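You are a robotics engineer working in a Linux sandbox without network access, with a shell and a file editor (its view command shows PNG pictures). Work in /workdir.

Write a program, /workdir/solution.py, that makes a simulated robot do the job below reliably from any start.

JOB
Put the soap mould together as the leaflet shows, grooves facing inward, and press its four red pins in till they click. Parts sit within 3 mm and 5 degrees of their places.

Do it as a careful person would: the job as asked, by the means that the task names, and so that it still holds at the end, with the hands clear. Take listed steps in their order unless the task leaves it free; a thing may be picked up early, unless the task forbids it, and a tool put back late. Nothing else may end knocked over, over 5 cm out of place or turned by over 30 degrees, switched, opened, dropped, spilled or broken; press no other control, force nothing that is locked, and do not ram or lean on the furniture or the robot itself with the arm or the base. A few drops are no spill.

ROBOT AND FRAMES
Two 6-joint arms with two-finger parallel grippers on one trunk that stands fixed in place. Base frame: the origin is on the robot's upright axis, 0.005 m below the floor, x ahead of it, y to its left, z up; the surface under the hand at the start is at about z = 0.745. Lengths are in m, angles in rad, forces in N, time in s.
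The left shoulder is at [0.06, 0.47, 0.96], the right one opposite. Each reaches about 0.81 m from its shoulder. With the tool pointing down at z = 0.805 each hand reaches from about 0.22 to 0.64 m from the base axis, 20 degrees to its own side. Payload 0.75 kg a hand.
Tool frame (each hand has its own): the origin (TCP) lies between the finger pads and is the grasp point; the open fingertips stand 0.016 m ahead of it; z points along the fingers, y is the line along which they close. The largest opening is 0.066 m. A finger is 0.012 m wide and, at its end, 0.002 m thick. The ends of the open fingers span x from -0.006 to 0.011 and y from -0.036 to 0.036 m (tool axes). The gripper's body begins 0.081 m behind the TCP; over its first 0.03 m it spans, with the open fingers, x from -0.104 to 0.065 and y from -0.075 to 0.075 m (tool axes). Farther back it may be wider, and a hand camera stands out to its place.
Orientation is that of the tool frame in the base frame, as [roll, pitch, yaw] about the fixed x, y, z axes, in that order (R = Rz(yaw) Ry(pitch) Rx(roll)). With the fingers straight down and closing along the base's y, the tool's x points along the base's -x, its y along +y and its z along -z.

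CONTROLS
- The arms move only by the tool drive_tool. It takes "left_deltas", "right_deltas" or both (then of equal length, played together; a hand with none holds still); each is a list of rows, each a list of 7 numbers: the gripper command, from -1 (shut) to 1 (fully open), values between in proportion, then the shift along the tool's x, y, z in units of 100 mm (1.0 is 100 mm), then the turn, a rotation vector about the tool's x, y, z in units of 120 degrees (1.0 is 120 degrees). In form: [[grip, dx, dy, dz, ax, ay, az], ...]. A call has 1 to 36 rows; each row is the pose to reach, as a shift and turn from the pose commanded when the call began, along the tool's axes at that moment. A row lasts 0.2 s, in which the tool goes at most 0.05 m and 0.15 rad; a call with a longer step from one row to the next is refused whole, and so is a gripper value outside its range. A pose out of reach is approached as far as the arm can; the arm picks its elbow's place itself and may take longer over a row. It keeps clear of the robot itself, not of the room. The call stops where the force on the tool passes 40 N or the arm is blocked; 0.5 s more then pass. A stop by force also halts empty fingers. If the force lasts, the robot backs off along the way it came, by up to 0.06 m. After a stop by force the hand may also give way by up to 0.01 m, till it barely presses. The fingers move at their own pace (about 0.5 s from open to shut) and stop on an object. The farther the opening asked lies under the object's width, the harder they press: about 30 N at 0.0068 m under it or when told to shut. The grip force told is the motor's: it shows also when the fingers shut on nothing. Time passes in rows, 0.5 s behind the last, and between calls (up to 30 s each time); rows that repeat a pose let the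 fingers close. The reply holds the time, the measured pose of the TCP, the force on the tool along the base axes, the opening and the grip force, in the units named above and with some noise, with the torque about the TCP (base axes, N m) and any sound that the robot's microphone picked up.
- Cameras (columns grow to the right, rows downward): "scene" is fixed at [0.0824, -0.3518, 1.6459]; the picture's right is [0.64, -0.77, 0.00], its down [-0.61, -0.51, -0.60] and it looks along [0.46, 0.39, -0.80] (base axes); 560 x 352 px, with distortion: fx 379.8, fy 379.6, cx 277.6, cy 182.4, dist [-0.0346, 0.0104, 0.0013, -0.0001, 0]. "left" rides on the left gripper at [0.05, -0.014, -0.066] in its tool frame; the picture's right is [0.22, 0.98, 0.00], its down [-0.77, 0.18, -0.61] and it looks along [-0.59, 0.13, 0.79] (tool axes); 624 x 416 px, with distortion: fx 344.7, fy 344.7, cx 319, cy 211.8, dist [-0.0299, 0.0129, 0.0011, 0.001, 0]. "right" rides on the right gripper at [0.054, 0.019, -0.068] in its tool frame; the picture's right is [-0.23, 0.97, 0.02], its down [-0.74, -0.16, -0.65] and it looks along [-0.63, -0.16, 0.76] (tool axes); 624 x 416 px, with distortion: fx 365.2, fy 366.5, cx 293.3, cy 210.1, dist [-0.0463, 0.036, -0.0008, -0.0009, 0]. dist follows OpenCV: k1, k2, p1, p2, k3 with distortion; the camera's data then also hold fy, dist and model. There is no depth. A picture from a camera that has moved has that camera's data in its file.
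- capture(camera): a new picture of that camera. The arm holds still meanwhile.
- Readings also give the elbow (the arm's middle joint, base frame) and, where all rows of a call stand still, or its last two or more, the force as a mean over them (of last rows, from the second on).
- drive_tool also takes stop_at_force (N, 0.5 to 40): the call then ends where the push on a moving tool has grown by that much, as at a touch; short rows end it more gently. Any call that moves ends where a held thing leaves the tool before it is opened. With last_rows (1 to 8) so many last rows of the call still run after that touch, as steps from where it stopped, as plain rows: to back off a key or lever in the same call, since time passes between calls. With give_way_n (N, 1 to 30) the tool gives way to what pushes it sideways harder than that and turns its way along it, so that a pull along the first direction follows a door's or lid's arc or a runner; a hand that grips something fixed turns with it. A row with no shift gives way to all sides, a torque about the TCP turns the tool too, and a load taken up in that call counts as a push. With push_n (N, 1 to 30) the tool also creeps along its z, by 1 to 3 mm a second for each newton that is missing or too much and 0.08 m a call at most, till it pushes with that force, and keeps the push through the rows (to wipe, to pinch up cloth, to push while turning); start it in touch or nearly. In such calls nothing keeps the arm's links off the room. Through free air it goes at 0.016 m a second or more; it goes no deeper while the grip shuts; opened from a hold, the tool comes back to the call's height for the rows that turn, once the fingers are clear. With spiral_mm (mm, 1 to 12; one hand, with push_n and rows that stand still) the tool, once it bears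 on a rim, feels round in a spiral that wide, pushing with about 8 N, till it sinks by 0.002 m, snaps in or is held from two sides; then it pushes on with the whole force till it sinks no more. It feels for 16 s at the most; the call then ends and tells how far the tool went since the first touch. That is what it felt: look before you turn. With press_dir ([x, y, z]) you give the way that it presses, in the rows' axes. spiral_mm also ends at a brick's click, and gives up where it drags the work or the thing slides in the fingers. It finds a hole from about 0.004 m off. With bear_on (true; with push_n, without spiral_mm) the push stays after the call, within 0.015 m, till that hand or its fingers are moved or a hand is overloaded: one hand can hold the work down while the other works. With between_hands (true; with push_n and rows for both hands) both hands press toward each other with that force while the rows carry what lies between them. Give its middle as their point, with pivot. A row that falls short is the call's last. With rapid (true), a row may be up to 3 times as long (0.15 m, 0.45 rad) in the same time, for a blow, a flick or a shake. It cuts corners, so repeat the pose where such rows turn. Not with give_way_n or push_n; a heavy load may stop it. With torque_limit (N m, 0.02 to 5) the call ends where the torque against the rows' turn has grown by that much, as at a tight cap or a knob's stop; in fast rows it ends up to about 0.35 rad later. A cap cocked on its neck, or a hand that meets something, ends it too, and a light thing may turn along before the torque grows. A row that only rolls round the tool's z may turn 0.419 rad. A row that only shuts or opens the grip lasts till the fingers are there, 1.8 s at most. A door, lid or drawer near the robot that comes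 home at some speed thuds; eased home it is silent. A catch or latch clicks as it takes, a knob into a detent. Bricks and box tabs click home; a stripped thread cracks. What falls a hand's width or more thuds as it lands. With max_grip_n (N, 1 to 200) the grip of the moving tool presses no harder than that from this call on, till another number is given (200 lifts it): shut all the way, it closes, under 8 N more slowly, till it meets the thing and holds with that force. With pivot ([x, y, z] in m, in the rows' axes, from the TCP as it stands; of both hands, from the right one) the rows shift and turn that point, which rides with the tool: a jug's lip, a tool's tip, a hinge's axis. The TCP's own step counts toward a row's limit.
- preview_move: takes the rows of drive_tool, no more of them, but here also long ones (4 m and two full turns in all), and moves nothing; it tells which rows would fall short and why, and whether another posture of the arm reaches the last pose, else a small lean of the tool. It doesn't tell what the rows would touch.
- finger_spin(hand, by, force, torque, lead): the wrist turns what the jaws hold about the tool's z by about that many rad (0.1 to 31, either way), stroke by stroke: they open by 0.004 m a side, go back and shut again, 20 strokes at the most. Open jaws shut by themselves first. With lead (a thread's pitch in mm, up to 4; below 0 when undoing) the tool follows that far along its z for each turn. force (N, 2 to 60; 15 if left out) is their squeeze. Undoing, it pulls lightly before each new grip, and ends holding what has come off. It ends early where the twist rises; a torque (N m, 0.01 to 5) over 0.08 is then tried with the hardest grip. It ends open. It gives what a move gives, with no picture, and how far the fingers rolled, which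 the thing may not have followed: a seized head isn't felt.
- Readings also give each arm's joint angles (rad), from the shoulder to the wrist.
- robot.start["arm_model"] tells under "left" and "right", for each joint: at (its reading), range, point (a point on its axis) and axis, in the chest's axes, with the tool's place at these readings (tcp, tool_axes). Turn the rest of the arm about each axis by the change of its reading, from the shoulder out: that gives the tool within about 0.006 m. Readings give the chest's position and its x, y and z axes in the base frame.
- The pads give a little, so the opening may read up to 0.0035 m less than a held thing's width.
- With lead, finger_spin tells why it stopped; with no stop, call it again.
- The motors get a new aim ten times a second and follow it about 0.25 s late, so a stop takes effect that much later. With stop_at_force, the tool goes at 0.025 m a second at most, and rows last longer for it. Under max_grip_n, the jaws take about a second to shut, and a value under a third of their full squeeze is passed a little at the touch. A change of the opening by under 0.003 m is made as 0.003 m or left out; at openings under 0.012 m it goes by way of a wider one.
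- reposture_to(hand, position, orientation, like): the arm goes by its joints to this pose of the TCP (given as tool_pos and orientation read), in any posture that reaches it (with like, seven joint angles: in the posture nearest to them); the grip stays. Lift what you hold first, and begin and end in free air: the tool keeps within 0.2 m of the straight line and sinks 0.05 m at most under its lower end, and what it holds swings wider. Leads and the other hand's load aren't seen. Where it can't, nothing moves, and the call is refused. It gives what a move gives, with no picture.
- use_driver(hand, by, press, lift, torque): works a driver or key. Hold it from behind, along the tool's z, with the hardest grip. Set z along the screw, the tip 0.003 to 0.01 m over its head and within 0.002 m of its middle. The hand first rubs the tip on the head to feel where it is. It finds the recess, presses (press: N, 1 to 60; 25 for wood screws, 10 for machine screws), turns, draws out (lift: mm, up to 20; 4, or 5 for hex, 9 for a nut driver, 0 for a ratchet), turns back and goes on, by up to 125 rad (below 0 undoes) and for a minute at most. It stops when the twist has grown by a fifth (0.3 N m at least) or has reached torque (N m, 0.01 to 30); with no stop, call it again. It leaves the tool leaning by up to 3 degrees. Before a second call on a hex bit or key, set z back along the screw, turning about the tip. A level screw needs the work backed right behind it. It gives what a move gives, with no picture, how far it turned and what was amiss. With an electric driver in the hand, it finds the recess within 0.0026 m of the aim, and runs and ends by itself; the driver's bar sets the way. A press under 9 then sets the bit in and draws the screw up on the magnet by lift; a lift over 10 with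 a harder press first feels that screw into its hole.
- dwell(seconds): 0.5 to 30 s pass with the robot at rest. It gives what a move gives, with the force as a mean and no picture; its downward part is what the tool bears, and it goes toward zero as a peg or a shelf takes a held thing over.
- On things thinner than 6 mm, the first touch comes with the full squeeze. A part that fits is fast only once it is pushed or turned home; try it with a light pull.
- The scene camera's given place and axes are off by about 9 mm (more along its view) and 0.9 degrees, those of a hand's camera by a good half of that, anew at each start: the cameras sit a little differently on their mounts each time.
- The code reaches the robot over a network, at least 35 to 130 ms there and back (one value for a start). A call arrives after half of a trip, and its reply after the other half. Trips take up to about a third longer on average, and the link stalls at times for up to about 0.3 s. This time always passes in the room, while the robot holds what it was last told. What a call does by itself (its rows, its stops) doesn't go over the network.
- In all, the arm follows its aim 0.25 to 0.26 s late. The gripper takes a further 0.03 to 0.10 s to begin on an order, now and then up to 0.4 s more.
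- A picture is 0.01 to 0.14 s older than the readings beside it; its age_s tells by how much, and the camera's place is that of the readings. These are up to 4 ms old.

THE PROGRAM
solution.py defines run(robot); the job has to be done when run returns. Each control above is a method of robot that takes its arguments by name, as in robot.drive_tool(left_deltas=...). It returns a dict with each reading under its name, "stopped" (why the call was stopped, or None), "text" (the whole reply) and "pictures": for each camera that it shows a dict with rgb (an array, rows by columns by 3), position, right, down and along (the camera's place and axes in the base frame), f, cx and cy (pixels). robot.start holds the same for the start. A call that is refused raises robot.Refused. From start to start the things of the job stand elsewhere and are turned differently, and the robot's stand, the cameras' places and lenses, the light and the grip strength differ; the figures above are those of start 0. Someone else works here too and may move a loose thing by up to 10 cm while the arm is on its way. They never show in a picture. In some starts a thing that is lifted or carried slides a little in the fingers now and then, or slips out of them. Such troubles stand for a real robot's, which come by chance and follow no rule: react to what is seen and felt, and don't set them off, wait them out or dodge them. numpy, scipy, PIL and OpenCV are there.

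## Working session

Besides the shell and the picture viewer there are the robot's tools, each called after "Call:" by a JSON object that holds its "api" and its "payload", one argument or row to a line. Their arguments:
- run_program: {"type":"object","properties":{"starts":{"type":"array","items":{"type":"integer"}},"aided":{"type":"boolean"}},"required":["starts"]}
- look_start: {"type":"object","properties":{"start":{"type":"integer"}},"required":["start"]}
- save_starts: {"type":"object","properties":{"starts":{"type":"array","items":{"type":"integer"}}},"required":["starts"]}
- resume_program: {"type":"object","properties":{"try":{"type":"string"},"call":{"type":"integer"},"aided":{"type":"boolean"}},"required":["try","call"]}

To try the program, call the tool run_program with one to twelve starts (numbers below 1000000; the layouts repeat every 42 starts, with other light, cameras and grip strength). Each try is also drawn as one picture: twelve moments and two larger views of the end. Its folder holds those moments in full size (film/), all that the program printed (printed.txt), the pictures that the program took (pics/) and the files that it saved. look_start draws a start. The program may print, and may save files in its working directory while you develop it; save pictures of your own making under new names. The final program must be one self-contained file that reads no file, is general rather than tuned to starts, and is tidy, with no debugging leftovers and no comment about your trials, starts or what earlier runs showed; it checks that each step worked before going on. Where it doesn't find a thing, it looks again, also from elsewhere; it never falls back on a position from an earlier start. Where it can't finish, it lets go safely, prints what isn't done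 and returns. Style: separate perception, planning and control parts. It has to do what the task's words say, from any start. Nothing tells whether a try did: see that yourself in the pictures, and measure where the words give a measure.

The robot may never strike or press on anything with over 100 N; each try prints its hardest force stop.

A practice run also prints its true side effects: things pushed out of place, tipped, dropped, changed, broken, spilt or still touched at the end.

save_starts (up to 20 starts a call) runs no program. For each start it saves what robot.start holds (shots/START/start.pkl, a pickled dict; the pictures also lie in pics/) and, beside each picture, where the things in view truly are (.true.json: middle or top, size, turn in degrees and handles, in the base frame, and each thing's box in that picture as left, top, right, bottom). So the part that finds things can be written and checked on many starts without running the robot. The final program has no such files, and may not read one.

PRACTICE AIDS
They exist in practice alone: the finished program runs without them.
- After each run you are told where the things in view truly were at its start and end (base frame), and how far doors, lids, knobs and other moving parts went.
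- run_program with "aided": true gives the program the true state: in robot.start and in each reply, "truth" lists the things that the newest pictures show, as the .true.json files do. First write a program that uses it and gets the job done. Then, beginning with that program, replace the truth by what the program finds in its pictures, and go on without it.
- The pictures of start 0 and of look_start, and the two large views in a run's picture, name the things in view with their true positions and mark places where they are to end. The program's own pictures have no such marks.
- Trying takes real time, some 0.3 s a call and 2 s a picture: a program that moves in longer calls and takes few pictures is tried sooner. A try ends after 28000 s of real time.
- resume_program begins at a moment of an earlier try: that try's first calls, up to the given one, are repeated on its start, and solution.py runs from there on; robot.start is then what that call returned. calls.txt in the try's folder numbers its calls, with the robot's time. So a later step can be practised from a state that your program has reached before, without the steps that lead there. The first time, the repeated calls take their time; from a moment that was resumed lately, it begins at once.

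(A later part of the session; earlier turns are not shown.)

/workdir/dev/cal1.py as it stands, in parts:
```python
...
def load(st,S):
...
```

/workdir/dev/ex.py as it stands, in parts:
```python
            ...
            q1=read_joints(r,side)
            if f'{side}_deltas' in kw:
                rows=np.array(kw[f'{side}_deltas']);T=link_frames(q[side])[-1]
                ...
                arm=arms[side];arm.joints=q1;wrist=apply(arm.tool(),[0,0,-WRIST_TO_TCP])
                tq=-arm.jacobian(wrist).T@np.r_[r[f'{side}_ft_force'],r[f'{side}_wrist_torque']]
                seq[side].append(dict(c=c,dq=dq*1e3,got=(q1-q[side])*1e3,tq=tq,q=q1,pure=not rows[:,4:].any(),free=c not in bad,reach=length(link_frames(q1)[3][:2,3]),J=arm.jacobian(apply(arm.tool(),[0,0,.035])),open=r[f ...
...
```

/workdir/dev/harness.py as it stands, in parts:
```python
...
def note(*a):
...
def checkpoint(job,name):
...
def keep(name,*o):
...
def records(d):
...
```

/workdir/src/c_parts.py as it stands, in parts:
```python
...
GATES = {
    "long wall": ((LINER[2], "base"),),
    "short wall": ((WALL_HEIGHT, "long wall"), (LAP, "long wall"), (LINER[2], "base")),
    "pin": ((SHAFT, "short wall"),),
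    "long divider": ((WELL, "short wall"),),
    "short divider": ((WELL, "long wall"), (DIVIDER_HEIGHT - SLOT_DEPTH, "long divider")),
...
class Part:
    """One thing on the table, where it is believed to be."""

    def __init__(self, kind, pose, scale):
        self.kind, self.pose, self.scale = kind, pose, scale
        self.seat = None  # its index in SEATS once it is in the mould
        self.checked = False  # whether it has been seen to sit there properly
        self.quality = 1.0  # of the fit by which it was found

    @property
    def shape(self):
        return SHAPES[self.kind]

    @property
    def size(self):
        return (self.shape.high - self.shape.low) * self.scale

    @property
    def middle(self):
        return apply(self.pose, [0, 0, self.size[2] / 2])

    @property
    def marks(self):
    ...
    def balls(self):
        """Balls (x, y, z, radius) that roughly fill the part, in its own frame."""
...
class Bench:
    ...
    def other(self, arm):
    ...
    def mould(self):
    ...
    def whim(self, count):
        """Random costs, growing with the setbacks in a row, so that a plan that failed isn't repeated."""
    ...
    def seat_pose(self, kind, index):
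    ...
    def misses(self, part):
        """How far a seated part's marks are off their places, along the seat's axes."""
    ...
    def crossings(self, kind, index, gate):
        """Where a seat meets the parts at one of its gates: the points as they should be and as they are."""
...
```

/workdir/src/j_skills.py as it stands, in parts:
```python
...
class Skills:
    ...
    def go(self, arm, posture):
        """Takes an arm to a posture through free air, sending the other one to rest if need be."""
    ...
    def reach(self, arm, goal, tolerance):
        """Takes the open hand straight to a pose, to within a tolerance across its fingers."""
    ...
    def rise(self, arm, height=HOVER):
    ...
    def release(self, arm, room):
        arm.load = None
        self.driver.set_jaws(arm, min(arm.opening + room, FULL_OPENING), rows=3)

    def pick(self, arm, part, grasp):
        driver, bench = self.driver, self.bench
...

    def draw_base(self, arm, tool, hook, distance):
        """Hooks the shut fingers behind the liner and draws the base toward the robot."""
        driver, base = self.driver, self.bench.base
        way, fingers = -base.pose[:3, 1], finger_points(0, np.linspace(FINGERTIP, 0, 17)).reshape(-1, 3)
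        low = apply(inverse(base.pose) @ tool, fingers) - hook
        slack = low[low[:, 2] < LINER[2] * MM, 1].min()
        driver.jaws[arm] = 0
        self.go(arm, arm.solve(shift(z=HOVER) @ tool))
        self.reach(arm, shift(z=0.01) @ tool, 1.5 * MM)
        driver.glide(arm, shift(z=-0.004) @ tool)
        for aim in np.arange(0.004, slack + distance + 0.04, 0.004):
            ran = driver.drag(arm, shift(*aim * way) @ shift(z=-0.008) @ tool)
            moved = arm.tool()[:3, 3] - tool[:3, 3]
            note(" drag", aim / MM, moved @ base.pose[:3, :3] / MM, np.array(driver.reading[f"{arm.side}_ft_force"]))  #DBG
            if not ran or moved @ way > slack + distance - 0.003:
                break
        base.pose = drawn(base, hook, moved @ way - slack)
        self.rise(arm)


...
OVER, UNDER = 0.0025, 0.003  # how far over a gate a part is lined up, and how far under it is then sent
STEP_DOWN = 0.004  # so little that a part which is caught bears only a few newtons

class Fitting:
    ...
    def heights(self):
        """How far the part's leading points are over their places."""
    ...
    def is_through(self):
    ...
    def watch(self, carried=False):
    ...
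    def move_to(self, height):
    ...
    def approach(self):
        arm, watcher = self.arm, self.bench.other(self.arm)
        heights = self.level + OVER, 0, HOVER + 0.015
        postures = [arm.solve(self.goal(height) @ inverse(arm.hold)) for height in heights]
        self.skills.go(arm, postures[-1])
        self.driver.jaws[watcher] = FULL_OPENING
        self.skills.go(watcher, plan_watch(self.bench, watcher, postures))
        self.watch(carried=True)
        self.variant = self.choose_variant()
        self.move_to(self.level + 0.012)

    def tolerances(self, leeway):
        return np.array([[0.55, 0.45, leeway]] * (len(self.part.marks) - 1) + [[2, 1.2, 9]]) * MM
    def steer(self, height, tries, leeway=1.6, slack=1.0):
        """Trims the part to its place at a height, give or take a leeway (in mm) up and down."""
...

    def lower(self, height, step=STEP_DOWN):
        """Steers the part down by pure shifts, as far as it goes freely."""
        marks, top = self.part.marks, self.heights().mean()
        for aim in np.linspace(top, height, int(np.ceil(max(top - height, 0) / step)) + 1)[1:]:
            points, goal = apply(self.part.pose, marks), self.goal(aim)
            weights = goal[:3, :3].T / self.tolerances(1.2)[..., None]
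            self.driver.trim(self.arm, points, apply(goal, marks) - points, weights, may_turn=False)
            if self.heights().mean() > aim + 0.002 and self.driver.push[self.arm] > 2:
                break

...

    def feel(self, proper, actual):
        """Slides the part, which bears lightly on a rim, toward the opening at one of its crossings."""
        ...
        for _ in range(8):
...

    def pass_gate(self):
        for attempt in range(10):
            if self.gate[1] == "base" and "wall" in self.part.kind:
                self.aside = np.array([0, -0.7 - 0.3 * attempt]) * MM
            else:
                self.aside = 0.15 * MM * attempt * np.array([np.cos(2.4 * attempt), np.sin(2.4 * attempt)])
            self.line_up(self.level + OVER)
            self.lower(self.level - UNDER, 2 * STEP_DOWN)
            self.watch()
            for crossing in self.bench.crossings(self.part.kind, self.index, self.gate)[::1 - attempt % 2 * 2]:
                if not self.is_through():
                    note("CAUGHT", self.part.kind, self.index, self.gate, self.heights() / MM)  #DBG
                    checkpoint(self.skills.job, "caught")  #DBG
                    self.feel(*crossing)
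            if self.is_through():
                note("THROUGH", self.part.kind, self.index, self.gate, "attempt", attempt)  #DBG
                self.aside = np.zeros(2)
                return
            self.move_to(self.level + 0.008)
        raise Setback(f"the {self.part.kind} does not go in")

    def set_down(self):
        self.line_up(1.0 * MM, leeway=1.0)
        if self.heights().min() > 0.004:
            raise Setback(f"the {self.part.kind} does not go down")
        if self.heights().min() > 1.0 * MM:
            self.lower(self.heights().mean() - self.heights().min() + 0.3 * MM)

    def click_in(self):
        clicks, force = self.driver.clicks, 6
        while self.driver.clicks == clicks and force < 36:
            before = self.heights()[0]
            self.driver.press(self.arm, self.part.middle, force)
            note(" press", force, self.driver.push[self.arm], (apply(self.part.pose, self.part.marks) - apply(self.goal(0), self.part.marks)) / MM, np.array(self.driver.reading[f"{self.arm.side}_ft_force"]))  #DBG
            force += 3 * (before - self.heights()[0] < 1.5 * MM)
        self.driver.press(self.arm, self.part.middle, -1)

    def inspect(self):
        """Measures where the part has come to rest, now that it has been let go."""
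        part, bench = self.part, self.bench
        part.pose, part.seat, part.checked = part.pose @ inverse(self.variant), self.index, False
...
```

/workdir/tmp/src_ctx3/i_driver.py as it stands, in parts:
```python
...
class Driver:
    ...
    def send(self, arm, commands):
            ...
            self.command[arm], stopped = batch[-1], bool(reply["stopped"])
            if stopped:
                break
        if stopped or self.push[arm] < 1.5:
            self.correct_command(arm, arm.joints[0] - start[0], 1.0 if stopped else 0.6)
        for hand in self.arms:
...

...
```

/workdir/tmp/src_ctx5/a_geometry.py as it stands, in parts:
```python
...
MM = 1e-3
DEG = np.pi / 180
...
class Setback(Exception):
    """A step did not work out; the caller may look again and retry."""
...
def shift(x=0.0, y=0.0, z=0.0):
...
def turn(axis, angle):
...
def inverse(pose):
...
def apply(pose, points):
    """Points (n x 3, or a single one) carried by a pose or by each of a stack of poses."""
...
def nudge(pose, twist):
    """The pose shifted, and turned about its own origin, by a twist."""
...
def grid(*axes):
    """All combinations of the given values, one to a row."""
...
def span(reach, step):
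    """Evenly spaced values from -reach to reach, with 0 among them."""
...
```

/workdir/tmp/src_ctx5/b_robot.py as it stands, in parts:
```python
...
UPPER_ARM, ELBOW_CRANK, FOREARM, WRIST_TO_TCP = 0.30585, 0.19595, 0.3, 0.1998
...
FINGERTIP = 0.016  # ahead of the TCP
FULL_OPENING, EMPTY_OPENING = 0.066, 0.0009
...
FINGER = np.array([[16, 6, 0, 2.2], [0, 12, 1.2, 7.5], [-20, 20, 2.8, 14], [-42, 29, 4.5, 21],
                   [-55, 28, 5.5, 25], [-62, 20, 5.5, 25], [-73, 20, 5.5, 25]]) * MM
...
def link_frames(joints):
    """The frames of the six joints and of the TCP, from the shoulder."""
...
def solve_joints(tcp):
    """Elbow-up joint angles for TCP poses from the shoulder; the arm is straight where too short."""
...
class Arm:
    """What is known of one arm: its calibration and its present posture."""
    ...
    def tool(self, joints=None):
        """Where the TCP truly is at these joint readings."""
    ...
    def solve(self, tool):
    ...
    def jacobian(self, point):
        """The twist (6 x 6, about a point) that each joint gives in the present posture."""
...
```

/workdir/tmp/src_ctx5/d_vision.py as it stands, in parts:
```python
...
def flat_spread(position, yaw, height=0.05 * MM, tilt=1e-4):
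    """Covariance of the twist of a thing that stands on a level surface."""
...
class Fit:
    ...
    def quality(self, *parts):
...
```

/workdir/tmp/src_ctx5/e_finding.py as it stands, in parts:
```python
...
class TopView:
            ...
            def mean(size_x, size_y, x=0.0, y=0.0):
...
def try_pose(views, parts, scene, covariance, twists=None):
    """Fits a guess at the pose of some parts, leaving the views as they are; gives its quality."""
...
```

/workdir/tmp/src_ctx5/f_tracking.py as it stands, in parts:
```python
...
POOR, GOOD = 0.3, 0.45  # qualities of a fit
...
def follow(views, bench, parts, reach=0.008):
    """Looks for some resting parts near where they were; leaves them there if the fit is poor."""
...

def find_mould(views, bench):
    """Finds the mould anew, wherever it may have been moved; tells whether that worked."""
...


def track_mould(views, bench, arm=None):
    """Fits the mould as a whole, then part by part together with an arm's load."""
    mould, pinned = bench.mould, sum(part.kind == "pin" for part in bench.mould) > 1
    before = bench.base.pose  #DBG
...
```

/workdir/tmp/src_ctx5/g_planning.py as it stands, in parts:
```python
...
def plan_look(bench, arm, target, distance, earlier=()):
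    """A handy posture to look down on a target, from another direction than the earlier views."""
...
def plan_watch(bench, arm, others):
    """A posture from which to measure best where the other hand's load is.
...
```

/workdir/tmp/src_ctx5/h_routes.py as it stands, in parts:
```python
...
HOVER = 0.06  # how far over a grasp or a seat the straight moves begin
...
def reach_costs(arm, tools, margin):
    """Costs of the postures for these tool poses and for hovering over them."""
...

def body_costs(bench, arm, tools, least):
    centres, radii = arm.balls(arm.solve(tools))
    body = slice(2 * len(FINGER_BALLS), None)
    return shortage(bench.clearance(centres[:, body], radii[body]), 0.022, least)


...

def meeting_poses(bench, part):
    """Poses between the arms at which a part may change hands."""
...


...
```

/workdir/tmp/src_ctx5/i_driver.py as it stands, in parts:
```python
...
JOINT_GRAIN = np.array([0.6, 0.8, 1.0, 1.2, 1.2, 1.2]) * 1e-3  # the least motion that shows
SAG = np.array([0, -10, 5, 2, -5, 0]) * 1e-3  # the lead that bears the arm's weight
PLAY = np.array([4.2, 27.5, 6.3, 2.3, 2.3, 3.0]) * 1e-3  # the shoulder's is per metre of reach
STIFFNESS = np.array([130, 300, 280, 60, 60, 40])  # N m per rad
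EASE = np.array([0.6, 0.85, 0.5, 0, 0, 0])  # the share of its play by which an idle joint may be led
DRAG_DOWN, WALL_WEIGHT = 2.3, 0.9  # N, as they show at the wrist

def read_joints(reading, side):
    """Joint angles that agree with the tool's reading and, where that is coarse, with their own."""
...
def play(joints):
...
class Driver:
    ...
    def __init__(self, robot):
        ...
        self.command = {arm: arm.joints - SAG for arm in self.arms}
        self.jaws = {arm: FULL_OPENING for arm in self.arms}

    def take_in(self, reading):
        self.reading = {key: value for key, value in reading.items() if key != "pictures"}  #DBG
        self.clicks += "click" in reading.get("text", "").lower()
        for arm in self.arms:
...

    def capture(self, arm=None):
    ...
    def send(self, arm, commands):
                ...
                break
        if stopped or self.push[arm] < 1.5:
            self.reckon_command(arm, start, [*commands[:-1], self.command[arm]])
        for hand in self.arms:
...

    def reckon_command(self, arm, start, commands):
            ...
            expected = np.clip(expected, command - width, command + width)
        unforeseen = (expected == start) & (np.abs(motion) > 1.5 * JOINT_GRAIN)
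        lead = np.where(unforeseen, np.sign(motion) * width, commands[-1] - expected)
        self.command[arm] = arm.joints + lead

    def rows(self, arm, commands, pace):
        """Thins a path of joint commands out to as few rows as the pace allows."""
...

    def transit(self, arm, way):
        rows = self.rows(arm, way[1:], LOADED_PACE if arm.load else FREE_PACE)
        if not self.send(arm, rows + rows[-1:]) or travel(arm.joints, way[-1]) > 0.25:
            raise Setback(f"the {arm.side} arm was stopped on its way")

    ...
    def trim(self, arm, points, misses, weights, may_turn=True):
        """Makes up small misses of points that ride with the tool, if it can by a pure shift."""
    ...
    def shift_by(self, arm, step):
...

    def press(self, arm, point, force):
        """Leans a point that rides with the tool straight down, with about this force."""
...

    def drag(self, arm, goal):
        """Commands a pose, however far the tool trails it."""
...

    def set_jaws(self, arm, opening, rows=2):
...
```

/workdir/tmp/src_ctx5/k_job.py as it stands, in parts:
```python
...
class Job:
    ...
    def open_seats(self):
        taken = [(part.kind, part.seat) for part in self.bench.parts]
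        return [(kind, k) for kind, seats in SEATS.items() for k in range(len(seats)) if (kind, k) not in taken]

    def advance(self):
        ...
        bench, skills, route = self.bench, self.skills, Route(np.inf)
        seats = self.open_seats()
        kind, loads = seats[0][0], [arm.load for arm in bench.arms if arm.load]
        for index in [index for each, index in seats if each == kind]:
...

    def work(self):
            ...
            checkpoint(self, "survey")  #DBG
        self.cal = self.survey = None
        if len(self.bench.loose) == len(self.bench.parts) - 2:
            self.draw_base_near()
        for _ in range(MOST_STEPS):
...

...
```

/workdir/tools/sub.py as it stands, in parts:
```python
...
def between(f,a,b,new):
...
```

```bash
cd /workdir && export OPENBLAS_NUM_THREADS=1; cat > dev/pr.py <<'EOF'
from load import *
np.set_printoptions(precision=1,suppress=True,linewidth=200)
d=sys.argv[1];side=sys.argv[2];a,b=int(sys.argv[3]),int(sys.argv[4])
R=records(d);q=None;C=None
arm=Arm(side,np.eye(4),None)
for c,n,kw,r in R:
    if n=='capture':continue
    q1=read_joints(r,side)
    if a<=c<=b and f'{side}_deltas' in kw:
        if C is None:C=link_frames(q)[-1];q0=q
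        rows=np.array(kw[f'{side}_deltas'])
        C=C@nudge(np.eye(4),rows[-1,1:]*np.repeat([.1,120*DEG],3))
        arm.joints=q1;wrist=apply(arm.tool(),[0,0,-WRIST_TO_TCP]);w=np.r_[r[f'{side}_ft_force'],r[f'{side}_wrist_torque']]
        Rz=turn('z',q1[0])[:3,:3]
        print(c,'lead',((solve_joints(C)-q1)*1e3).round(),'dq',((q1-q0)*1e3).round(),'F',w[:3]@Rz,'M',(w[3:]@Rz)*10,'tq',-arm.jacobian(arm.tool()[:3,3]).T@w)
    q=q1
print(q, arm.tool()[:3,2]@Rz)
EOF
python dev/pr.py runs/021_start10 left 508 528;python dev/pr.py runs/021_start10 right 585 599; python dev/pr.py runs/021_start10 right 646 654
```

```text
508 lead [ 2. -0. -1.  4.  4. -1.] dq [ -4.   8.   4.   7. -15.   2.] F [ 1.1 -0.2  2.7] M [-0.5  0.8  0.7] tq [-0.1  1.   0.7  0.5 -0.2  0.1]
509 lead [ 9.  4. -5. 10.  5. -3.] dq [ -4.  12.   9.  12. -25.   7.] F [ 0.5 -2.1  3.2] M [-1.1  1.5  0.5] tq [ 0.6  1.   0.5  0.8 -0.4  0.1]
510 lead [ 9.  5. -8. 14.  6. -8.] dq [ -5.  20.  13.  18. -39.  14.] F [ 1.3 -2.3  2.5] M [-1.6  1.7  0.5] tq [ 0.6  0.8  0.6  0.8 -0.3  0.1]
511 lead [13.  4. -6. 18.  1. -6.] dq [ -8.  29.  13.  23. -45.  14.] F [-1.7 -2.3  3.3] M [-3.2  0.3  0.4] tq [ 1.   0.9 -0.1  0.8 -0.8 -0.1]
512 lead [19.  6. -7. 28.  4. -8.] dq [ -8.  36.  15.  25. -58.  18.] F [ 1.2 -3.9  5. ] M [-3.6  1.2  0.8] tq [ 1.2  1.8  1.   1.5 -0.6 -0. ]
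513 lead [19.  4. -4. 25. -0. -9.] dq [ -9.  42.  14.  32. -70.  18.] F [-0.1 -4.8  3.8] M [-3.7  0.3  0.1] tq [ 1.7  1.3  0.5  1.4 -0.7 -0.1]
514 lead [ 25.   3.  -6.  31.   1. -10.] dq [-11.  50.  17.  37. -82.  19.] F [ 1.2 -5.6  3.2] M [-4.3  1.2  0.5] tq [ 1.8  1.2  0.7  1.6 -0.5 -0.1]
515 lead [32.  4. -5. 34. -1. -9.] dq [-13.  56.  17.  43. -91.  17.] F [ 1.6 -7.   4.9] M [-4.9  0.   0.1] tq [ 2.3  1.9  1.3  2.  -0.6 -0.2]
516 lead [35.  9. -5. 32. -1. -3.] dq [-15.  59.  16.  45. -97.  16.] F [-1.3 -6.5  5.4] M [-4.   0.3  0.1] tq [ 2.4  1.7  0.3  1.7 -1.1 -0.1]
517 lead [31.  8. -5. 39. -8. -8.] dq [-15.  61.  16.  46. -99.  14.] F [-2.7 -6.4  7.6] M [-5.7  0.   0.4] tq [ 2.5  2.3  0.1  1.9 -1.6 -0.2]
518 lead [34. 11.  0. 39. -9. -3.] dq [ -17.   63.   17.   46. -107.   17.] F [-1.9 -5.7 12.3] M [-3.6  0.7  0.2] tq [ 2.2  4.   1.   2.1 -2.  -0.1]
519 lead [34. 15. -2. 38. -9. -4.] dq [ -17.   65.   17.   46. -108.   19.] F [-2.9 -6.3 13.7] M [-2.9  0.5  0.5] tq [ 2.5  4.4  0.9  2.2 -2.3 -0. ]
520 lead [ 31.  16.   1.  50. -20. -10.] dq [ -17.   65.   17.   46. -110.   19.] F [ 0.7 -5.9 17.5] M [-5.1  2.6  0.4] tq [ 2.   6.   2.5  2.8 -2.3 -0. ]
521 lead [ 33.  22.   2.  50. -24.  -5.] dq [ -17.   65.   17.   46. -110.   19.] F [ 1.4 -5.2 21.4] M [-4.8  3.2  0.8] tq [ 1.6  7.5  3.2  3.1 -2.6  0.1]
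522 lead [ 32.  25.   3.  57. -30. -11.] dq [ -17.   64.   18.   48. -112.   20.] F [-0.8 -5.9 22.5] M [-6.5  2.2  0. ] tq [ 2.2  7.7  2.7  3.2 -3.1 -0.1]
523 lead [ 34.  29.   6.  58. -35.  -5.] dq [ -18.   64.   18.   47. -112.   20.] F [-0.2 -6.6 25.9] M [-5.5  2.8 -0.2] tq [ 2.4  8.9  3.3  3.6 -3.4 -0.1]
524 lead [ 33.  32.   7.  66. -40. -10.] dq [ -19.   63.   18.   50. -115.   19.] F [ 1.6 -5.3 29.2] M [-6.7  3.4  0.1] tq [ 1.7 10.3  4.4  3.9 -3.5 -0.1]
525 lead [ 35.  37.   7.  67. -43.  -5.] dq [ -19.   62.   19.   49. -117.   19.] F [ 0.6 -6.2 32.4] M [-4.8  4.7 -0.8] tq [ 2.2 11.1  4.4  4.  -4.1  0. ]
526 lead [ 36.  31.   5.  73. -35. -14.] dq [ -23.   69.   24.   53. -135.   23.] F [-2.8 -7.8 29.1] M [-4.9 -0.3  1.3] tq [ 3.  10.   3.2  3.8 -3.9 -0.1]
527 lead [ 36.  42.   8.  71. -46.  -7.] dq [ -23.   69.   24.   53. -135.   23.] F [-1.4 -6.7 33.2] M [-6.1  3.2  0. ] tq [ 2.5 11.3  3.9  4.1 -4.4 -0.1]
528 lead [ 33.  41.  13.  80. -58. -10.] dq [ -23.   69.   23.   54. -136.   23.] F [-2.7 -6.2 38.3] M [-6.9  4.2  0.3] tq [ 2.5 12.9  4.1  4.4 -5.3 -0. ]
[ 0.  -0.4  2.1 -0.   1.3  0. ] [-0.4 -0.6 -0.7]
585 lead [ 1. -3. 30. -2. -2. -2.] dq [ 2.  9.  1. -5. -5. -1.] F [4.6 1.5 2.9] M [-0.  -0.6  0. ] tq [-0.5  2.1  2.2 -0.5  1.   0. ]
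586 lead [-4.  3. 30. -3.  8. -3.] dq [  2.  15.  18. -11. -19.  -2.] F [7.7 2.1 3.4] M [ 0.9 -0.9 -0.7] tq [-0.6  2.8  3.3 -0.8  1.6 -0. ]
587 lead [ -1.  15.  31. -10.  18.   4.] dq [ -1.  18.  25. -15. -24.  -7.] F [-2.6  0.7  6.1] M [ 1.7 -6.3 -1. ] tq [-0.4  3.8  1.8 -0.6  0.2  0.1]
588 lead [-5. 15. 43. -8.  8. -4.] dq [ -1.  18.  25. -15. -25.  -8.] F [ 5.8  1.8 10.4] M [ 1.8 -0.7 -0.9] tq [-0.5  6.6  4.9 -1.2  1.4 -0.1]
589 lead [ -4.  22.  43. -17.  13.   3.] dq [ -1.  18.  25. -16. -24. -12.] F [ 2.9  2.2 11.4] M [ 0.5 -2.6 -1. ] tq [-0.9  7.   4.7 -1.2  1.  -0. ]
590 lead [ -3.  24.  45. -22.  15.   5.] dq [ -1.  22.  26. -15. -25. -18.] F [ 2.2  1.6 12. ] M [ 0.3 -6.1 -1.8] tq [-0.6  7.6  5.  -1.1  1.2  0. ]
591 lead [ -4.  25.  53. -21.   7.   3.] dq [ -1.  22.  26. -15. -25. -19.] F [13.2  2.  15.8] M [ 0.6 -1.1 -0.5] tq [-0.2 10.5  8.7 -1.6  2.9 -0. ]
592 lead [ -4.  33.  51. -25.  15.  -0.] dq [ -1.  22.  27. -15. -25. -20.] F [ 5.9  1.1 17.2] M [ 0.5 -4.1 -2.2] tq [ 0.  10.8  7.4 -1.5  1.9 -0.1]
593 lead [ -5.  37.  57. -26.  12.  -1.] dq [ -1.  17.  39. -11. -38. -27.] F [16.3  1.7 21. ] M [-0.7  0.3 -0.7] tq [ 0.2 13.6 11.1 -1.9  3.6 -0.1]
594 lead [ -4.  45.  56. -32.  20.   2.] dq [ -1.  15.  42. -11. -42. -30.] F [12.4  0.9 21.7] M [ 3.  -1.1  0.1] tq [ 0.3 13.7 10.4 -2.   2.9  0. ]
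595 lead [ -6.  48.  65. -30.  17.  -4.] dq [ -1.  12.  51. -11. -55. -31.] F [18.   2.3 26.2] M [ 0.3 -0.1 -0.2] tq [-0.1 16.8 13.4 -2.4  4.  -0. ]
596 lead [ -6.  55.  61. -38.  27.   1.] dq [  1.  11.  57. -11. -63. -34.] F [ 7.6  2.7 22.7] M [ 2.4 -4.  -2.2] tq [-0.8 14.1  9.7 -2.3  2.3 -0.1]
597 lead [ -7.  55.  76. -35.  16.  -1.] dq [  2.  12.  62. -12. -71. -39.] F [17.6  2.  28. ] M [ 1.3 -0.4 -0.3] tq [ 0.  17.8 13.9 -2.5  4.  -0. ]
598 lead [ -7.  56.  78. -34.  13.  -1.] dq [  2.  12.  62. -12. -72. -41.] F [14.5  3.2 27.6] M [ 1.2  0.1 -0.8] tq [-0.8 17.2 12.9 -2.6  3.4 -0.1]
599 lead [ -6.  62.  81. -41.  13.  -0.] dq [  2.  12.  62. -11. -72. -44.] F [13.8  3.2 27.9] M [ 2.7 -1.5 -1. ] tq [-0.8 17.5 12.9 -2.8  3.4 -0.1]
[-0.2  0.4  1.2  0.4  1.7  1. ] [ 0.2  0.3 -0.9]
646 lead [ -5.   8.   1.  13.  17. -14.] dq [  0.   1.  21. -12. -16.  14.] F [6.9 0.3 3.3] M [-0.2 -2.2  0.2] tq [-0.4  3.1  3.2  0.1  1.7  0. ]
647 lead [-3. 19. 15.  1. 20. -2.] dq [ -2.   2.  33.  -1. -19.   5.] F [11.9 -0.4  9.2] M [ 1.6  2.  -0.4] tq [ 0.   7.3  6.4  0.1  2.8 -0.1]
648 lead [-2. 28.  8.  3. 35. -8.] dq [ -4.  -1.  39.  11. -21.  -2.] F [ 1.7 -0.6  7.1] M [ 1.9 -5.5  1.3] tq [ 0.2  5.6  3.9  0.1  1.7 -0.1]
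649 lead [-4. 28. 29.  8. 27. -8.] dq [ -5.  -1.  39.  12. -20.  -4.] F [14.8 -0.9 10.6] M [ 0.9 -1.1 -0.7] tq [ 0.4  8.8  8.   0.3  3.7 -0.1]
650 lead [ -3.  39.  21.   7.  49. -11.] dq [ -7.  -3.  43.  21. -23.  -7.] F [ 9.1 -0.5 11.5] M [ 2.  -6.3  0. ] tq [ 0.2  9.4  7.6  0.1  3.5 -0.2]
651 lead [ -4.  41.  39.  12.  41. -13.] dq [ -7.  -2.  43.  21. -23.  -5.] F [19.8 -0.9 14.4] M [ 2.1 -2.9  0.6] tq [ 0.2 12.1 11.   0.3  5.1 -0.1]
652 lead [ -2.  50.  36.   8.  59. -12.] dq [ -9.  -2.  43.  30. -23.  -6.] F [14.4 -0.4 15.9] M [ 1.8 -7.2 -0.6] tq [ 0.1 13.1 10.7  0.2  4.9 -0.2]
653 lead [-3. 53. 50.  6. 53. -9.] dq [-10.  -2.  43.  36. -23.  -8.] F [19.6 -0.3 17.4] M [ 1.5 -6.4  0.8] tq [-0.2 14.5 12.5  0.3  5.8 -0.1]
654 lead [ -4.  63.  46.  15.  68. -13.] dq [-11.  -2.  43.  38. -20.  -7.] F [ 8.4 -0.5 19.8] M [ 1.3 -8.5  0.5] tq [ 0.2 15.3 11.1  0.3  4.6 -0.1]
[-0.2  0.4  1.2  0.4  1.7  1. ] [ 0.6 -0.1 -0.8]
```

```bash
cd /workdir && grep -n "^def \|^class \|^[A-Z_, ]* = " src/a_geometry.py src/d_vision.py src/e_finding.py src/g_planning.py | cut -d: -f3- | cut -c1-150; sed -n '/^def try_pose/,/^def /p;/^def part_spread/,/^def /p;/^def spread/,/^def flat/p' src/*.py
```

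```text
MM = 1e-3
DEG = np.pi / 180
SIDES = ("left", "right")
class Setback(Exception):
def frame(rotation=np.eye(3), position=(0, 0, 0)):
def shift(x=0.0, y=0.0, z=0.0):
def turn(axis, angle):
def inverse(pose):
def apply(pose, points):
def nudge(pose, twist):
def offset(pose, origin):
def length(vectors):
def unit(vectors):
def grid(*axes):
def span(reach, step):
def yaw_of(pose):
def box_distance(points, low, high):
def box_entry(origin, rays, low, high):
OPPONENT = np.array([[1 / 3, 1 / 3, 1 / 3], [1.2, -1.2, 0], [0.5, 0.5, -1]], np.float32)
FINE = ((5, (2, 1.5, 1)), (3, (1, 0.8, 0.8)))
WIDE = ((12, (6, 5, 4, 3, 2)),) + FINE
CAMERA_SLACK = (0.6 * MM, 0.002)  # how far a calibrated camera may be from where it is reckoned
LOOKS = {"mat": ((-1.0, -0.6, 0.4, 0.7), (-0.7, -0.5, -0.16, -0.08), (-0.25, -0.15, 0.15, 0.3)),
def tone(rgb):
TONES = tone(list(COLOURS.values()))
def spread(position, angle):
def flat_spread(position, yaw, height=0.05 * MM, tilt=1e-4):
def camera_pose(picture):
class View:
def cast_rays(eye, rays, parts):
class Trace:
def trace_all(views, parts, scene, radius):
class Fit:
def fit(views, scene, groups=(), fixed=(), passes=FINE, slack=CAMERA_SLACK):
def move_together(parts, pose):
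def best_twist(views, parts, scene, twists, pivot, radius, blur=2):
WORKSPACE = np.array([[0.16, -0.72], [0.86, 0.72]])  # the part of the table that the arms can reach
class TopView:
def find_base(views, table):
def sight_base(view, base, reach):
def adjust_arms(arms, base, sightings):
def calibrate(arms, base, views):
def find_outline(views, table):
def find_leaflet(views, bench):
def closest_views(views, part, count):
def try_pose(views, parts, scene, covariance, twists=None):
def sliding_twists(pose, along, across, yaw):
def keep_best(guesses, known, count, least):
def find_bars(views, bench, kind, count, floor=0.0, rolls=(0,)):
def part_spread(part):
def find_heads(views, bench, heights, count):
def guess_pins(views, bench, head, slopes):
def find_pins(views, bench, count):
def edge_mark(views, part, scene=()):
def place_holder(views, bench):
def lacking(bench, kind):
def find_stock(views, bench):
ELBOW_ROOM = 0.025  # kept from everything in free air
JOINT_PACE = np.array([1.6, 1.6, 1.3, 1.0, 1.0, 1.0])  # relative time that a radian takes
def travel(start, goal):
def gap_between(first, second):
def room(bench, arm, joints):
def joint_path(corners, step):
def plan_transit(bench, arm, goal):
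def viewpoints(arm, target, distances, slants):
def first_free(bench, arm, postures, others=()):
def plan_look(bench, arm, target, distance, earlier=()):
def levers(points, pivot):
def plan_watch(bench, arm, others):
def plan_calibration(bench, arm, count):
def spread(position, angle):
    """Covariance of a twist that is equally unsure in all directions."""
    return np.diag([position ** 2] * 3 + [angle ** 2] * 3)


def flat_spread(position, yaw, height=0.05 * MM, tilt=1e-4):
def try_pose(views, parts, scene, covariance, twists=None):
    """Fits a guess at the pose of some parts, leaving the views as they are; gives its quality."""
    poses, pose = [view.pose for view in views], parts[0].pose
    if twists is not None:
        move_together(parts, nudge(pose, best_twist(views, parts, scene, twists, pose[:3, 3], 24)))
    quality = fit(views, scene, [(parts, covariance)]).quality()
    for view, pose in zip(views, poses):
        view.pose = pose
    return quality


def sliding_twists(pose, along, across, yaw):
def part_spread(part):
    """How unsure the pose of a part is that has just been found, or was left alone for a while."""
    if part.kind == "pin":
        lying = abs(part.pose[2, 2] - PIN_SLOPE) < 0.02
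        return flat_spread(0.004, 0.15, 0.3 * MM if lying else 1 * MM, 0.004 if lying else 0.05)
    return flat_spread(0.003, 0.02, 0.3 * MM, 0.01 if "divider" in part.kind else 0.002)


def find_heads(views, bench, heights, count):
```

```bash
cd /workdir
cat > tmp/e.py <<'EOF'
from tools.sub import sub,between
sub('i_','STIFFNESS = np.array([130, 300, 280, 60, 60, 40])','STIFFNESS = np.array([90, 290, 200, 55, 75, 40])')
sub('i_','DRAG_DOWN, WALL','''DOUBT = 0.006  # how far the record of a joint's command may be out
DRAG_DOWN, WALL''')
sub('i_','''        self.jaws = {arm: FULL_OPENING for arm in self.arms}
''','''        self.jaws = {arm: FULL_OPENING for arm in self.arms}
        self.drift = {}  # by how much the record has been amended, for an arm that is hemmed in
''')
sub('i_','''self.clicks += "click" in reading.get("text", "").lower()''','''self.clicks += any(sound in reading.get("text", "") for sound in ("snap", "click"))''')
sub('i_','''        if stopped or self.push[arm] < 1.5:
            self.reckon''','''        if stopped:
            self.command[arm] = arm.joints - SAG
        elif self.push[arm] < 1.5:
            self.reckon''')
sub('i_','''> 1.5 * JOINT_GRAIN)''','''> 2.5 * JOINT_GRAIN)''')
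sub('i_','''        self.command[arm] = arm.joints + lead

''','''        amendment = arm.joints + lead - commands[-1]
        if arm in self.drift:
            amendment = np.clip(self.drift[arm] + amendment, -DOUBT, DOUBT) - self.drift[arm]
            self.drift[arm] += amendment
        self.command[arm] = commands[-1] + amendment

    def hem_in(self, arm, hemmed=True):
        """Notes whether the tool may be held back by what it touches, so that trims don't wind it up."""
        if hemmed:
            self.drift.setdefault(arm, np.zeros(6))
        else:
            self.drift.pop(arm, None)

''')
sub('i_','''    def transit(self, arm, way):
''','''    def transit(self, arm, way):
        self.hem_in(arm, False)
''')
between('i_','    def press(self','    def drag(self','''    def press(self, arm, point, aim, force):
        """Shifts a point that rides with the tool to an aim, where it is to bear down with a force."""
        slopes = arm.jacobian(point)[:3]
        bend = -force * slopes[2] / STIFFNESS
        lead = bend + np.clip(bend / 0.004, -1, 1) * play(arm.joints)
        return self.shift_by(arm, aim - point + slopes @ (arm.joints + lead - self.command[arm]))

''')
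sub('h_','''def meeting_poses(''','''def plan_press(bench, pin):
    """The arm, and its pose, with the edge of its shut fingertips on a pin's head."""
    azimuth, tilt, flip = grid(np.arange(0, 360, 15), np.arange(8, 62, 4), (0, 180)).T * DEG
    tools = (shift(*pin.top) @ turn("z", azimuth) @ turn("y", np.pi - tilt)
             @ shift(-FINGER[0, 1], 0, -FINGERTIP) @ turn("z", flip))
    home = shift(z=-bench.misses(pin)[0, 2]) @ tools
    costs = np.array([reach_costs(arm, tools, 0.08) + body_costs(bench, arm, home, 0.004, [pin])
                      + 2 * tilt ** 2 + bench.whim(len(tools)) for arm in bench.arms])
    if not np.isfinite(costs.min()):
        raise Setback("no hand reaches the pin's head")
    hand, k = np.unravel_index(costs.argmin(), costs.shape)
    return bench.arms[hand], tools[k]


def meeting_poses(''')
sub('h_','def body_costs(bench, arm, tools, least):','def body_costs(bench, arm, tools, least, ignore=()):')
sub('h_','radii[body]), 0.022','radii[body], ignore), 0.022')
sub('c_','''    @property
    def marks(self):''','''    @property
    def top(self):
        return apply(self.pose, [0, 0, self.size[2]])

    @property
    def marks(self):''')
sub('f_','''def find_mould(''','''def find_set_pin(views, bench, pin):
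    """Finds how high a pin stands in its hole; tells whether it is there."""
    seat, finds = bench.seat_pose("pin", pin.seat), []
    twists = grid(span(0.002, 0.001), span(0.002, 0.001), span(0.005, 0.001), [0], [0], [0])
    for height in np.arange(0, 0.05, 0.008):
        pin.pose = seat @ shift(z=height)
        covariance = flat_spread(0.7 * MM, 0.001, 3 * MM, 0.015)
        finds.append((try_pose(views, [pin], bench.parts, covariance, twists), pin.pose))
    quality, pin.pose = max(finds, key=lambda find: find[0])
    note("  set pin", np.array([q for q, _ in finds]) * 100)  #DBG
    return quality > POOR


def find_mould(''')
sub('f_','''sum(part.kind == "pin" for part in bench.mould) > 1''','''sum(part.kind == "pin" and part.checked for part in bench.mould) > 1''')
sub('j_','''        arm.load = None
        self.driver.set_jaws(arm, min(arm.opening + room, FULL_OPENING), rows=3)
''','''        arm.load = None
        self.driver.set_jaws(arm, min(arm.opening + room, FULL_OPENING), rows=3)
        self.driver.hem_in(arm, False)
''')
sub('j_','''    def draw_base(self''','''    def press_home(self, pin):
        """Bears down on a pin with the shut fingertips, harder and harder till it clicks."""
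        driver, bench = self.driver, self.bench
        arm, goal = plan_press(bench, pin)
        edge, watcher = apply(inverse(goal), pin.top), bench.other(arm)
        driver.jaws[arm] = 0
        self.go(arm, arm.solve(shift(z=HOVER) @ goal))
        self.go(watcher, plan_look(bench, watcher, pin.top, 0.24, others=[arm.balls(), arm.balls(arm.solve(goal))]))
        self.inspect(pin)
        goal = shift(*pin.top - apply(goal, edge)) @ goal
        self.reach(arm, shift(z=0.006) @ goal, 0.7 * MM)
        driver.hem_in(arm)
        clicks, force = driver.clicks, 2
        while driver.clicks == clicks and force < 36:
            point = apply(arm.tool(), edge)
            proud = point[2] - pin.top[2] + bench.misses(pin)[0, 2]
            if proud < -0.004 or not driver.press(arm, point, np.r_[pin.top[:2], point[2] - 0.002], force):
                break
            sunk = point[2] - apply(arm.tool(), edge)[2]
            note(" press", force, driver.push[arm], (proud - sunk) / MM, (apply(arm.tool(), edge) - pin.top)[:2] / MM, np.array(driver.reading[f"{arm.side}_ft_force"]))  #DBG
            force = force + 3 if sunk < 1.5 * MM else max(force - 3 * (sunk > 0.004), 2)
        point = apply(arm.tool(), edge)
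        driver.press(arm, point, point + [0, 0, 0.006], -3)
        self.rise(arm)
        pin.pressed = driver.clicks > clicks or force > 30
        self.inspect(pin)

    def inspect(self, part):
        """Measures where a part that has been let go in the mould has come to rest."""
        bench, part.checked = self.bench, False
        views = [self.driver.capture(arm) for arm in bench.arms]
        found = find_set_pin(views, bench, part) if part.kind == "pin" else follow(views, bench, [part], 0.004)
        result = track_mould(views, bench)
        note("PLACED", part.kind, part.seat, found, result.quality(part), bench.misses(part) / MM)  #DBG
        keep("placed", views, part, bench.parts)  #DBG
        part.checked = part.kind != "pin" or getattr(part, "pressed", False) and bench.misses(part)[0, 2] < 0.003

    def draw_base(self''')
between('j_','    def lower(self','    def feel(self','''    def lower(self, height):
        """Steers the part down by pure shifts, as far as it goes freely."""
        marks, top = self.part.marks, self.heights().mean()
        steps = np.linspace(top, height, int(np.ceil(max(top - height, 0) / STEP_DOWN)) + 1)[1:]
        for aim in [*steps, *height - np.array([0.5, 1, 2]) * MM]:
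            if self.heights().mean() < height + 1 * MM:
                break
            points, goal = apply(self.part.pose, marks), self.goal(aim)
            weights = goal[:3, :3].T / self.tolerances(1.2)[..., None]
            self.driver.trim(self.arm, points, apply(goal, marks) - points, weights, may_turn=False)
            if self.heights().mean() > aim + 1.5 * MM and self.driver.push[self.arm] > 2:
                break

    def line_up(self, height, leeway=1.6, slack=1.0):
        self.lower(height)
        for attempt in range(4):
            self.watch()
            if attempt == 3 or self.steer(height, 0, leeway, slack * (1 + 0.2 * attempt)):
                break
            self.steer(height, 5, leeway, slack)

''')
sub('j_','STEP_DOWN = 0.004 ','STEP_DOWN = 0.005 ')
sub('j_','''        self.move_to(self.level + 0.012)
''','''        self.move_to(self.level + 0.012)
        self.steer(self.heights().mean(), 3, slack=1.5)
''')
between('j_','    def pass_gate(self',None,'''    def pass_gate(self):
        first, at_liner = self.gate == GATES[self.part.kind][0], self.gate[1] == "base"
        for attempt in range(10):
            if at_liner:
                self.aside = np.array([0, -0.7 - (0.3 if first else 0.6) * attempt]) * MM
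            else:
                self.aside = 0.15 * MM * attempt * np.array([np.cos(2.4 * attempt), np.sin(2.4 * attempt)])
            self.driver.hem_in(self.arm, not first)
            self.line_up(self.level + OVER, slack=2 if at_liner and not first else 1)
            self.driver.hem_in(self.arm)
            self.lower(self.level - UNDER)
            self.watch()
            for crossing in self.bench.crossings(self.part.kind, self.index, self.gate)[::1 - attempt % 2 * 2]:
                if not self.is_through():
                    note("CAUGHT", self.part.kind, self.index, self.gate, self.heights() / MM)  #DBG
                    checkpoint(self.skills.job, "caught")  #DBG
                    self.feel(*crossing)
            if self.is_through():
                note("THROUGH", self.part.kind, self.index, self.gate, "attempt", attempt)  #DBG
                self.aside = np.zeros(2)
                return
            self.move_to(self.level + 0.008)
        raise Setback(f"the {self.part.kind} does not go in")

    def set_down(self):
        if self.part.kind == "pin":
            return self.lower(0.012)
        self.line_up(1.0 * MM, leeway=1.0, slack=1 if "long" in self.part.kind else 2.5)
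        if self.heights().min() > 0.004:
            raise Setback(f"the {self.part.kind} does not go down")
        self.lower(self.heights().mean() - self.heights().min())

    def perform(self):
        part, skills = self.part, self.skills
        self.approach()
        checkpoint(self.skills.job, "over")  #DBG
        for self.gate in GATES[part.kind]:
            self.pass_gate()
        self.set_down()
        skills.release(self.arm, 0.026 if part.kind == "long wall" else 0.014)
        part.pose, part.seat = part.pose @ inverse(self.variant), self.index
        skills.rise(self.arm)
        self.driver.set_jaws(self.arm, FULL_OPENING, rows=1)
        skills.inspect(part)
''')
sub('k_','''        seats = self.open_seats()
        kind, loads''','''        for part in bench.mould[1:]:
            if not part.checked:
                return skills.press_home(part)
        seats = self.open_seats()
        kind, loads''')
sub('k_','''for part in self.bench.parts]
        return [(kind''','''for part in self.bench.parts if part.checked]
        return [(kind''')
sub('k_','''        self.cal = self.survey = None
''','''        self.cal = self.survey = None
        self.driver.drift = {}  #DBG
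''')
EOF
python -c "exec(open('tmp/e.py').read())"; sed -n '/^def viewpoints/,/^def plan_calibration/p' src/g_planning.py
```

```text
def viewpoints(arm, target, distances, slants):
    """Postures from which the camera has the target in the part of its picture that is free."""
    bearings = [(distance, slant, azimuth) for distance in distances for slant in np.multiply(slants, DEG)
                for azimuth in np.linspace(0, 2 * np.pi, int(24 * np.sin(slant)) + 1, endpoint=False)]
    distance, slant, azimuth = np.array(bearings).T[..., None]
    cameras = (shift(*target) @ turn("z", azimuth) @ turn("y", slant + np.pi) @ shift(z=-distance)
               @ turn("z", np.arange(0, 360, 20) * DEG) @ turn("x", -0.25))
    joints = arm.solve(cameras.reshape(-1, 4, 4) @ inverse(arm.eye))
    return joints[joint_margin(joints) > 0.1]


def first_free(bench, arm, postures, others=()):
    """The first of these postures that has room, also when the other arm takes some other postures."""
    other, blocked = bench.other(arm), []
    for batch in np.array_split(postures, len(postures) // 40 + 1):
        x, y, _ = arm.tool(batch)[:, :3, 3].T
        free = (room(bench, arm, batch) > 1.2 * ELBOW_ROOM) & (x < 0.72) & (np.abs(y) < 0.6)
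        for joints in others:
            free &= gap_between(arm.balls(batch), other.balls(joints, loaded=True)) > ELBOW_ROOM
        for posture in batch[free]:
            if all(travel(posture, each) > 0.8 for each in blocked):
                if not other.load or plan_transit(bench, arm, posture) is not None:
                    return posture
                blocked.append(posture)
    raise Setback(f"the {arm.side} hand finds no place to look from")


def plan_look(bench, arm, target, distance, earlier=()):
    """A handy posture to look down on a target, from another direction than the earlier views."""
    postures = viewpoints(arm, target, (distance, 1.3 * distance), (0, 12, 24, 36, 48))
    sight = arm.camera(postures)[:, :3, 3] - target
    cost = 0.3 * travel(arm.joints, postures) - 3 * unit(sight)[:, 2] + 2 * length(sight) / distance
    for view in earlier:
        cost += 4 * np.maximum(0.55 - length(unit(sight) - unit(view.pose[:3, 3] - target)), 0)
    return first_free(bench, arm, postures[np.argsort(cost + 2 * bench.whim(len(cost)))])


def levers(points, pivot):
    """How each point moves (3 x 6) with a twist about the pivot."""
    return np.array([np.c_[np.eye(3), np.cross(point - pivot, np.eye(3))] for point in points])


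def plan_watch(bench, arm, others):
    """A posture from which to measure best where the other hand's load is.

    The other arm will take the given postures; the first of them is the one that matters most.
    """
    holder, lens = bench.other(arm), View(arm.picture, [arm], arm)
    part = Part(holder.load.kind, holder.tool(others[0]) @ holder.hold, holder.load.scale)
    rows = part.shape.outline(np.array([1.0, 0, 1]))
    rows = rows[np.linspace(0, len(rows) - 1, 36).astype(int)]
    points, tangents = apply(part.pose, rows[:, :3] * part.scale), rows[:, 3:6] @ part.pose[:3, :3].T
    postures = viewpoints(arm, part.middle, (0.15, 0.19, 0.24, 0.3, 0.38), (15, 30, 42, 54, 64, 73))
    cameras = arm.camera(postures)
    local, rays = apply(inverse(cameras), points), cameras[:, None, :3, 3] - points
    pixels, directions, distances = lens.pixels(local), unit(rays), length(rays)
    shows = np.all([lens.shows(pixels + step) for step in grid((-12, 12), (-12, 12))], 0)
    for centre, radius in zip(*holder.balls(others[0])):
        along = np.clip((directions * (centre - points)).sum(-1), 0, distances)
        shows &= length(points + along[..., None] * directions - centre) > radius
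    for k, point in enumerate(points):
        shows[:, k] &= cast_rays(point, directions[:, k], bench.resting)[0] > distances[:, k]
    normals = np.cross(tangents, directions) * (shows / (0.002 * distances))[..., None]
    slopes = np.einsum("nka,kai->nki", normals, levers(points, part.pose[:3, 3]))
    prior = hold_spread(holder.tool(others[0]), part)
    covariance = np.linalg.inv(slopes.swapaxes(1, 2) @ slopes + np.linalg.inv(prior))
    marks = levers(apply(part.pose, part.marks[:-1]), part.pose[:3, 3]) * [[1], [1], [0.6]]
    variance = np.einsum("mai,nij,maj->nm", marks, covariance, marks, optimize=True)
    edge_on = np.maximum(0.5 - np.abs(directions.mean(1) @ part.pose[:3, 1]), 0) * (part.kind != "pin")
    cost = np.sqrt(variance.max(1)) / MM + 0.025 * travel(arm.joints, postures) + edge_on - 0.4 * shows.mean(1)
    posture = first_free(bench, arm, postures[np.argsort(cost + 2 * bench.whim(len(cost)))], others)
    k = np.argmin(length(postures - posture)); note(" watcher", np.sqrt(variance[k].max()) / MM, shows[k].mean(), rays[k].mean(0) @ part.pose[:3, :3] / MM)  #DBG
    return posture


def plan_calibration(bench, arm, count):
```

```bash
cd /workdir && cat > tmp/e.py <<'EOF'
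from tools.sub import sub,between
sub('g_','''def plan_watch(bench, arm, others):
    """A posture from which to measure best where the other hand's load is.
''','''def plan_watch(bench, arm, others, part=None):
    """A posture from which to measure best where a part is; by default, the other hand's load.
''')
sub('g_','''    part = Part(holder.load.kind, holder.tool(others[0]) @ holder.hold, holder.load.scale)
''','''    part = part or Part(holder.load.kind, holder.tool(others[0]) @ holder.hold, holder.load.scale)
    scene = [other for other in bench.resting if other is not part]
''')
sub('g_','directions[:, k], bench.resting)','directions[:, k], scene)')
sub('j_','plan_look(bench, watcher, pin.top, 0.24, others=[arm.balls(), arm.balls(arm.solve(goal))])','plan_watch(bench, watcher, [arm.joints, arm.solve(goal)], pin)')
sub('j_','''        driver.jaws[arm] = 0
        self.go(arm, arm.solve(shift(z=HOVER) @ goal))
''','''        driver.jaws[arm], driver.jaws[watcher] = 0, FULL_OPENING
        self.go(arm, arm.solve(shift(z=HOVER) @ goal))
''')
between('j_','''        clicks, force = driver.clicks, 2''','    def draw_base','''        clicks, force, home = driver.clicks, 2, pin.top[2] - bench.misses(pin)[0, 2]
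        point = apply(arm.tool(), edge)
        while driver.clicks == clicks and force < 36 and point[2] > home - 0.004:
            ran = driver.press(arm, point, np.r_[pin.top[:2], point[2] - 0.002], force)
            before, point = point, apply(arm.tool(), edge)
            note(" press", force, driver.push[arm], (point - np.r_[pin.top[:2], home]) / MM, np.array(driver.reading[f"{arm.side}_ft_force"]))  #DBG
            sunk = before[2] - point[2]
            force = max(force + 3 * (sunk < 0.0015) - 3 * (sunk > 0.004), 2) if ran else np.inf
        pin.checked = driver.clicks > clicks or abs(point[2] - home) < 0.002
        pin.pose = bench.seat_pose("pin", pin.seat) @ shift(z=0 if pin.checked else max(point[2] - home, 0))
        driver.press(arm, point, point + [0, 0, 0.006], -3)
        self.rise(arm)

    def inspect(self, part):
        """Measures where a part that has been let go in the mould has come to rest."""
        bench = self.bench
        views = [self.driver.capture(arm) for arm in bench.arms]
        found = find_set_pin(views, bench, part) if part.kind == "pin" else follow(views, bench, [part], 0.004)
        result = track_mould(views, bench)
        note("PLACED", part.kind, part.seat, found, result.quality(part), bench.misses(part) / MM)  #DBG
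        keep("placed", views, part, bench.parts)  #DBG
        part.checked = part.kind != "pin"

''')
EOF
python -c "exec(open('tmp/e.py').read())"; python tools/build.py resume=runs/020_start10/ck_0488_over.pkl
```

```text
{'resume': '/workdir/runs/020_start10/ck_0488_over.pkl'}
2505 lines
```

Call:
{"api": "resume_program", "payload": {
  "try": "020_start10",
  "call": 488,
  "aided": true
}}

```text
start 10: the program ran to its end; ended at 930 s after 326 calls; force stops 2, the hardest at 43 N; side effects: none; picture: runs/022_start10/film.png
truly, at the start (base frame, m): long mould wall middle [0.418, 0.32, 0.771], turned 5.0 degrees; short mould wall middle [0.35, 0.467, 0.771], turned -177.0 degrees; long mould wall middle [0.364, 0.582, 0.771], turned 0.0 degrees; short mould wall middle [0.456, 0.412, 0.771], turned 36.0 degrees; long divider middle [0.474, -0.067, 0.778], turned -165.0 degrees; long divider middle [0.482, -0.096, 0.778], turned -165.0 degrees; short divider middle [0.489, -0.124, 0.778], turned -165.0 degrees; short divider middle [0.496, -0.152, 0.778], turned -165.0 degrees; short divider middle [0.504, -0.18, 0.778], turned -165.0 degrees; short divider middle [0.511, -0.208, 0.778], turned 15.0 degrees; locking pin middle [0.238, 0.296, 0.757], turned 56.0 degrees; locking pin middle [0.284, 0.202, 0.757], turned 142.0 degrees; locking pin middle [0.284, 0.26, 0.757], turned 68.0 degrees; locking pin middle [0.269, 0.362, 0.757], turned 167.0 degrees; divider holder middle [0.493, -0.138, 0.76], turned -75.0 degrees; pin block middle [0.287, 0.1, 0.766], turned -80.0 degrees
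truly, at the end (base frame, m): long mould wall middle [0.367, 0.114, 0.789], turned -80.0 degrees; short mould wall middle [0.47, 0.016, 0.789], turned 10.0 degrees; long mould wall middle [0.531, 0.144, 0.789], turned 100.0 degrees; short mould wall middle [0.429, 0.243, 0.789], turned -170.0 degrees; long divider middle [0.474, -0.067, 0.778], turned -165.0 degrees; long divider middle [0.482, -0.096, 0.778], turned -165.0 degrees; short divider middle [0.489, -0.124, 0.778], turned -165.0 degrees; short divider middle [0.496, -0.152, 0.778], turned -165.0 degrees; short divider middle [0.504, -0.18, 0.778], turned -165.0 degrees; short divider middle [0.511, -0.208, 0.778], turned 15.0 degrees; locking pin middle [0.387, 0.001, 0.793], turned -49.0 degrees; locking pin middle [0.285, 0.203, 0.757], turned 83.0 degrees; locking pin middle [0.551, 0.03, 0.793], turned 23.0 degrees; locking pin middle [0.347, 0.228, 0.793], turned 25.0 degrees; mould base middle [0.449, 0.129, 0.761], turned -80.0 degrees; pin block middle [0.28, 0.099, 0.766], turned -76.0 degrees
Setback: the left hand met something
Setback: the left hand met something
Setback: the right arm was stopped on its way
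```

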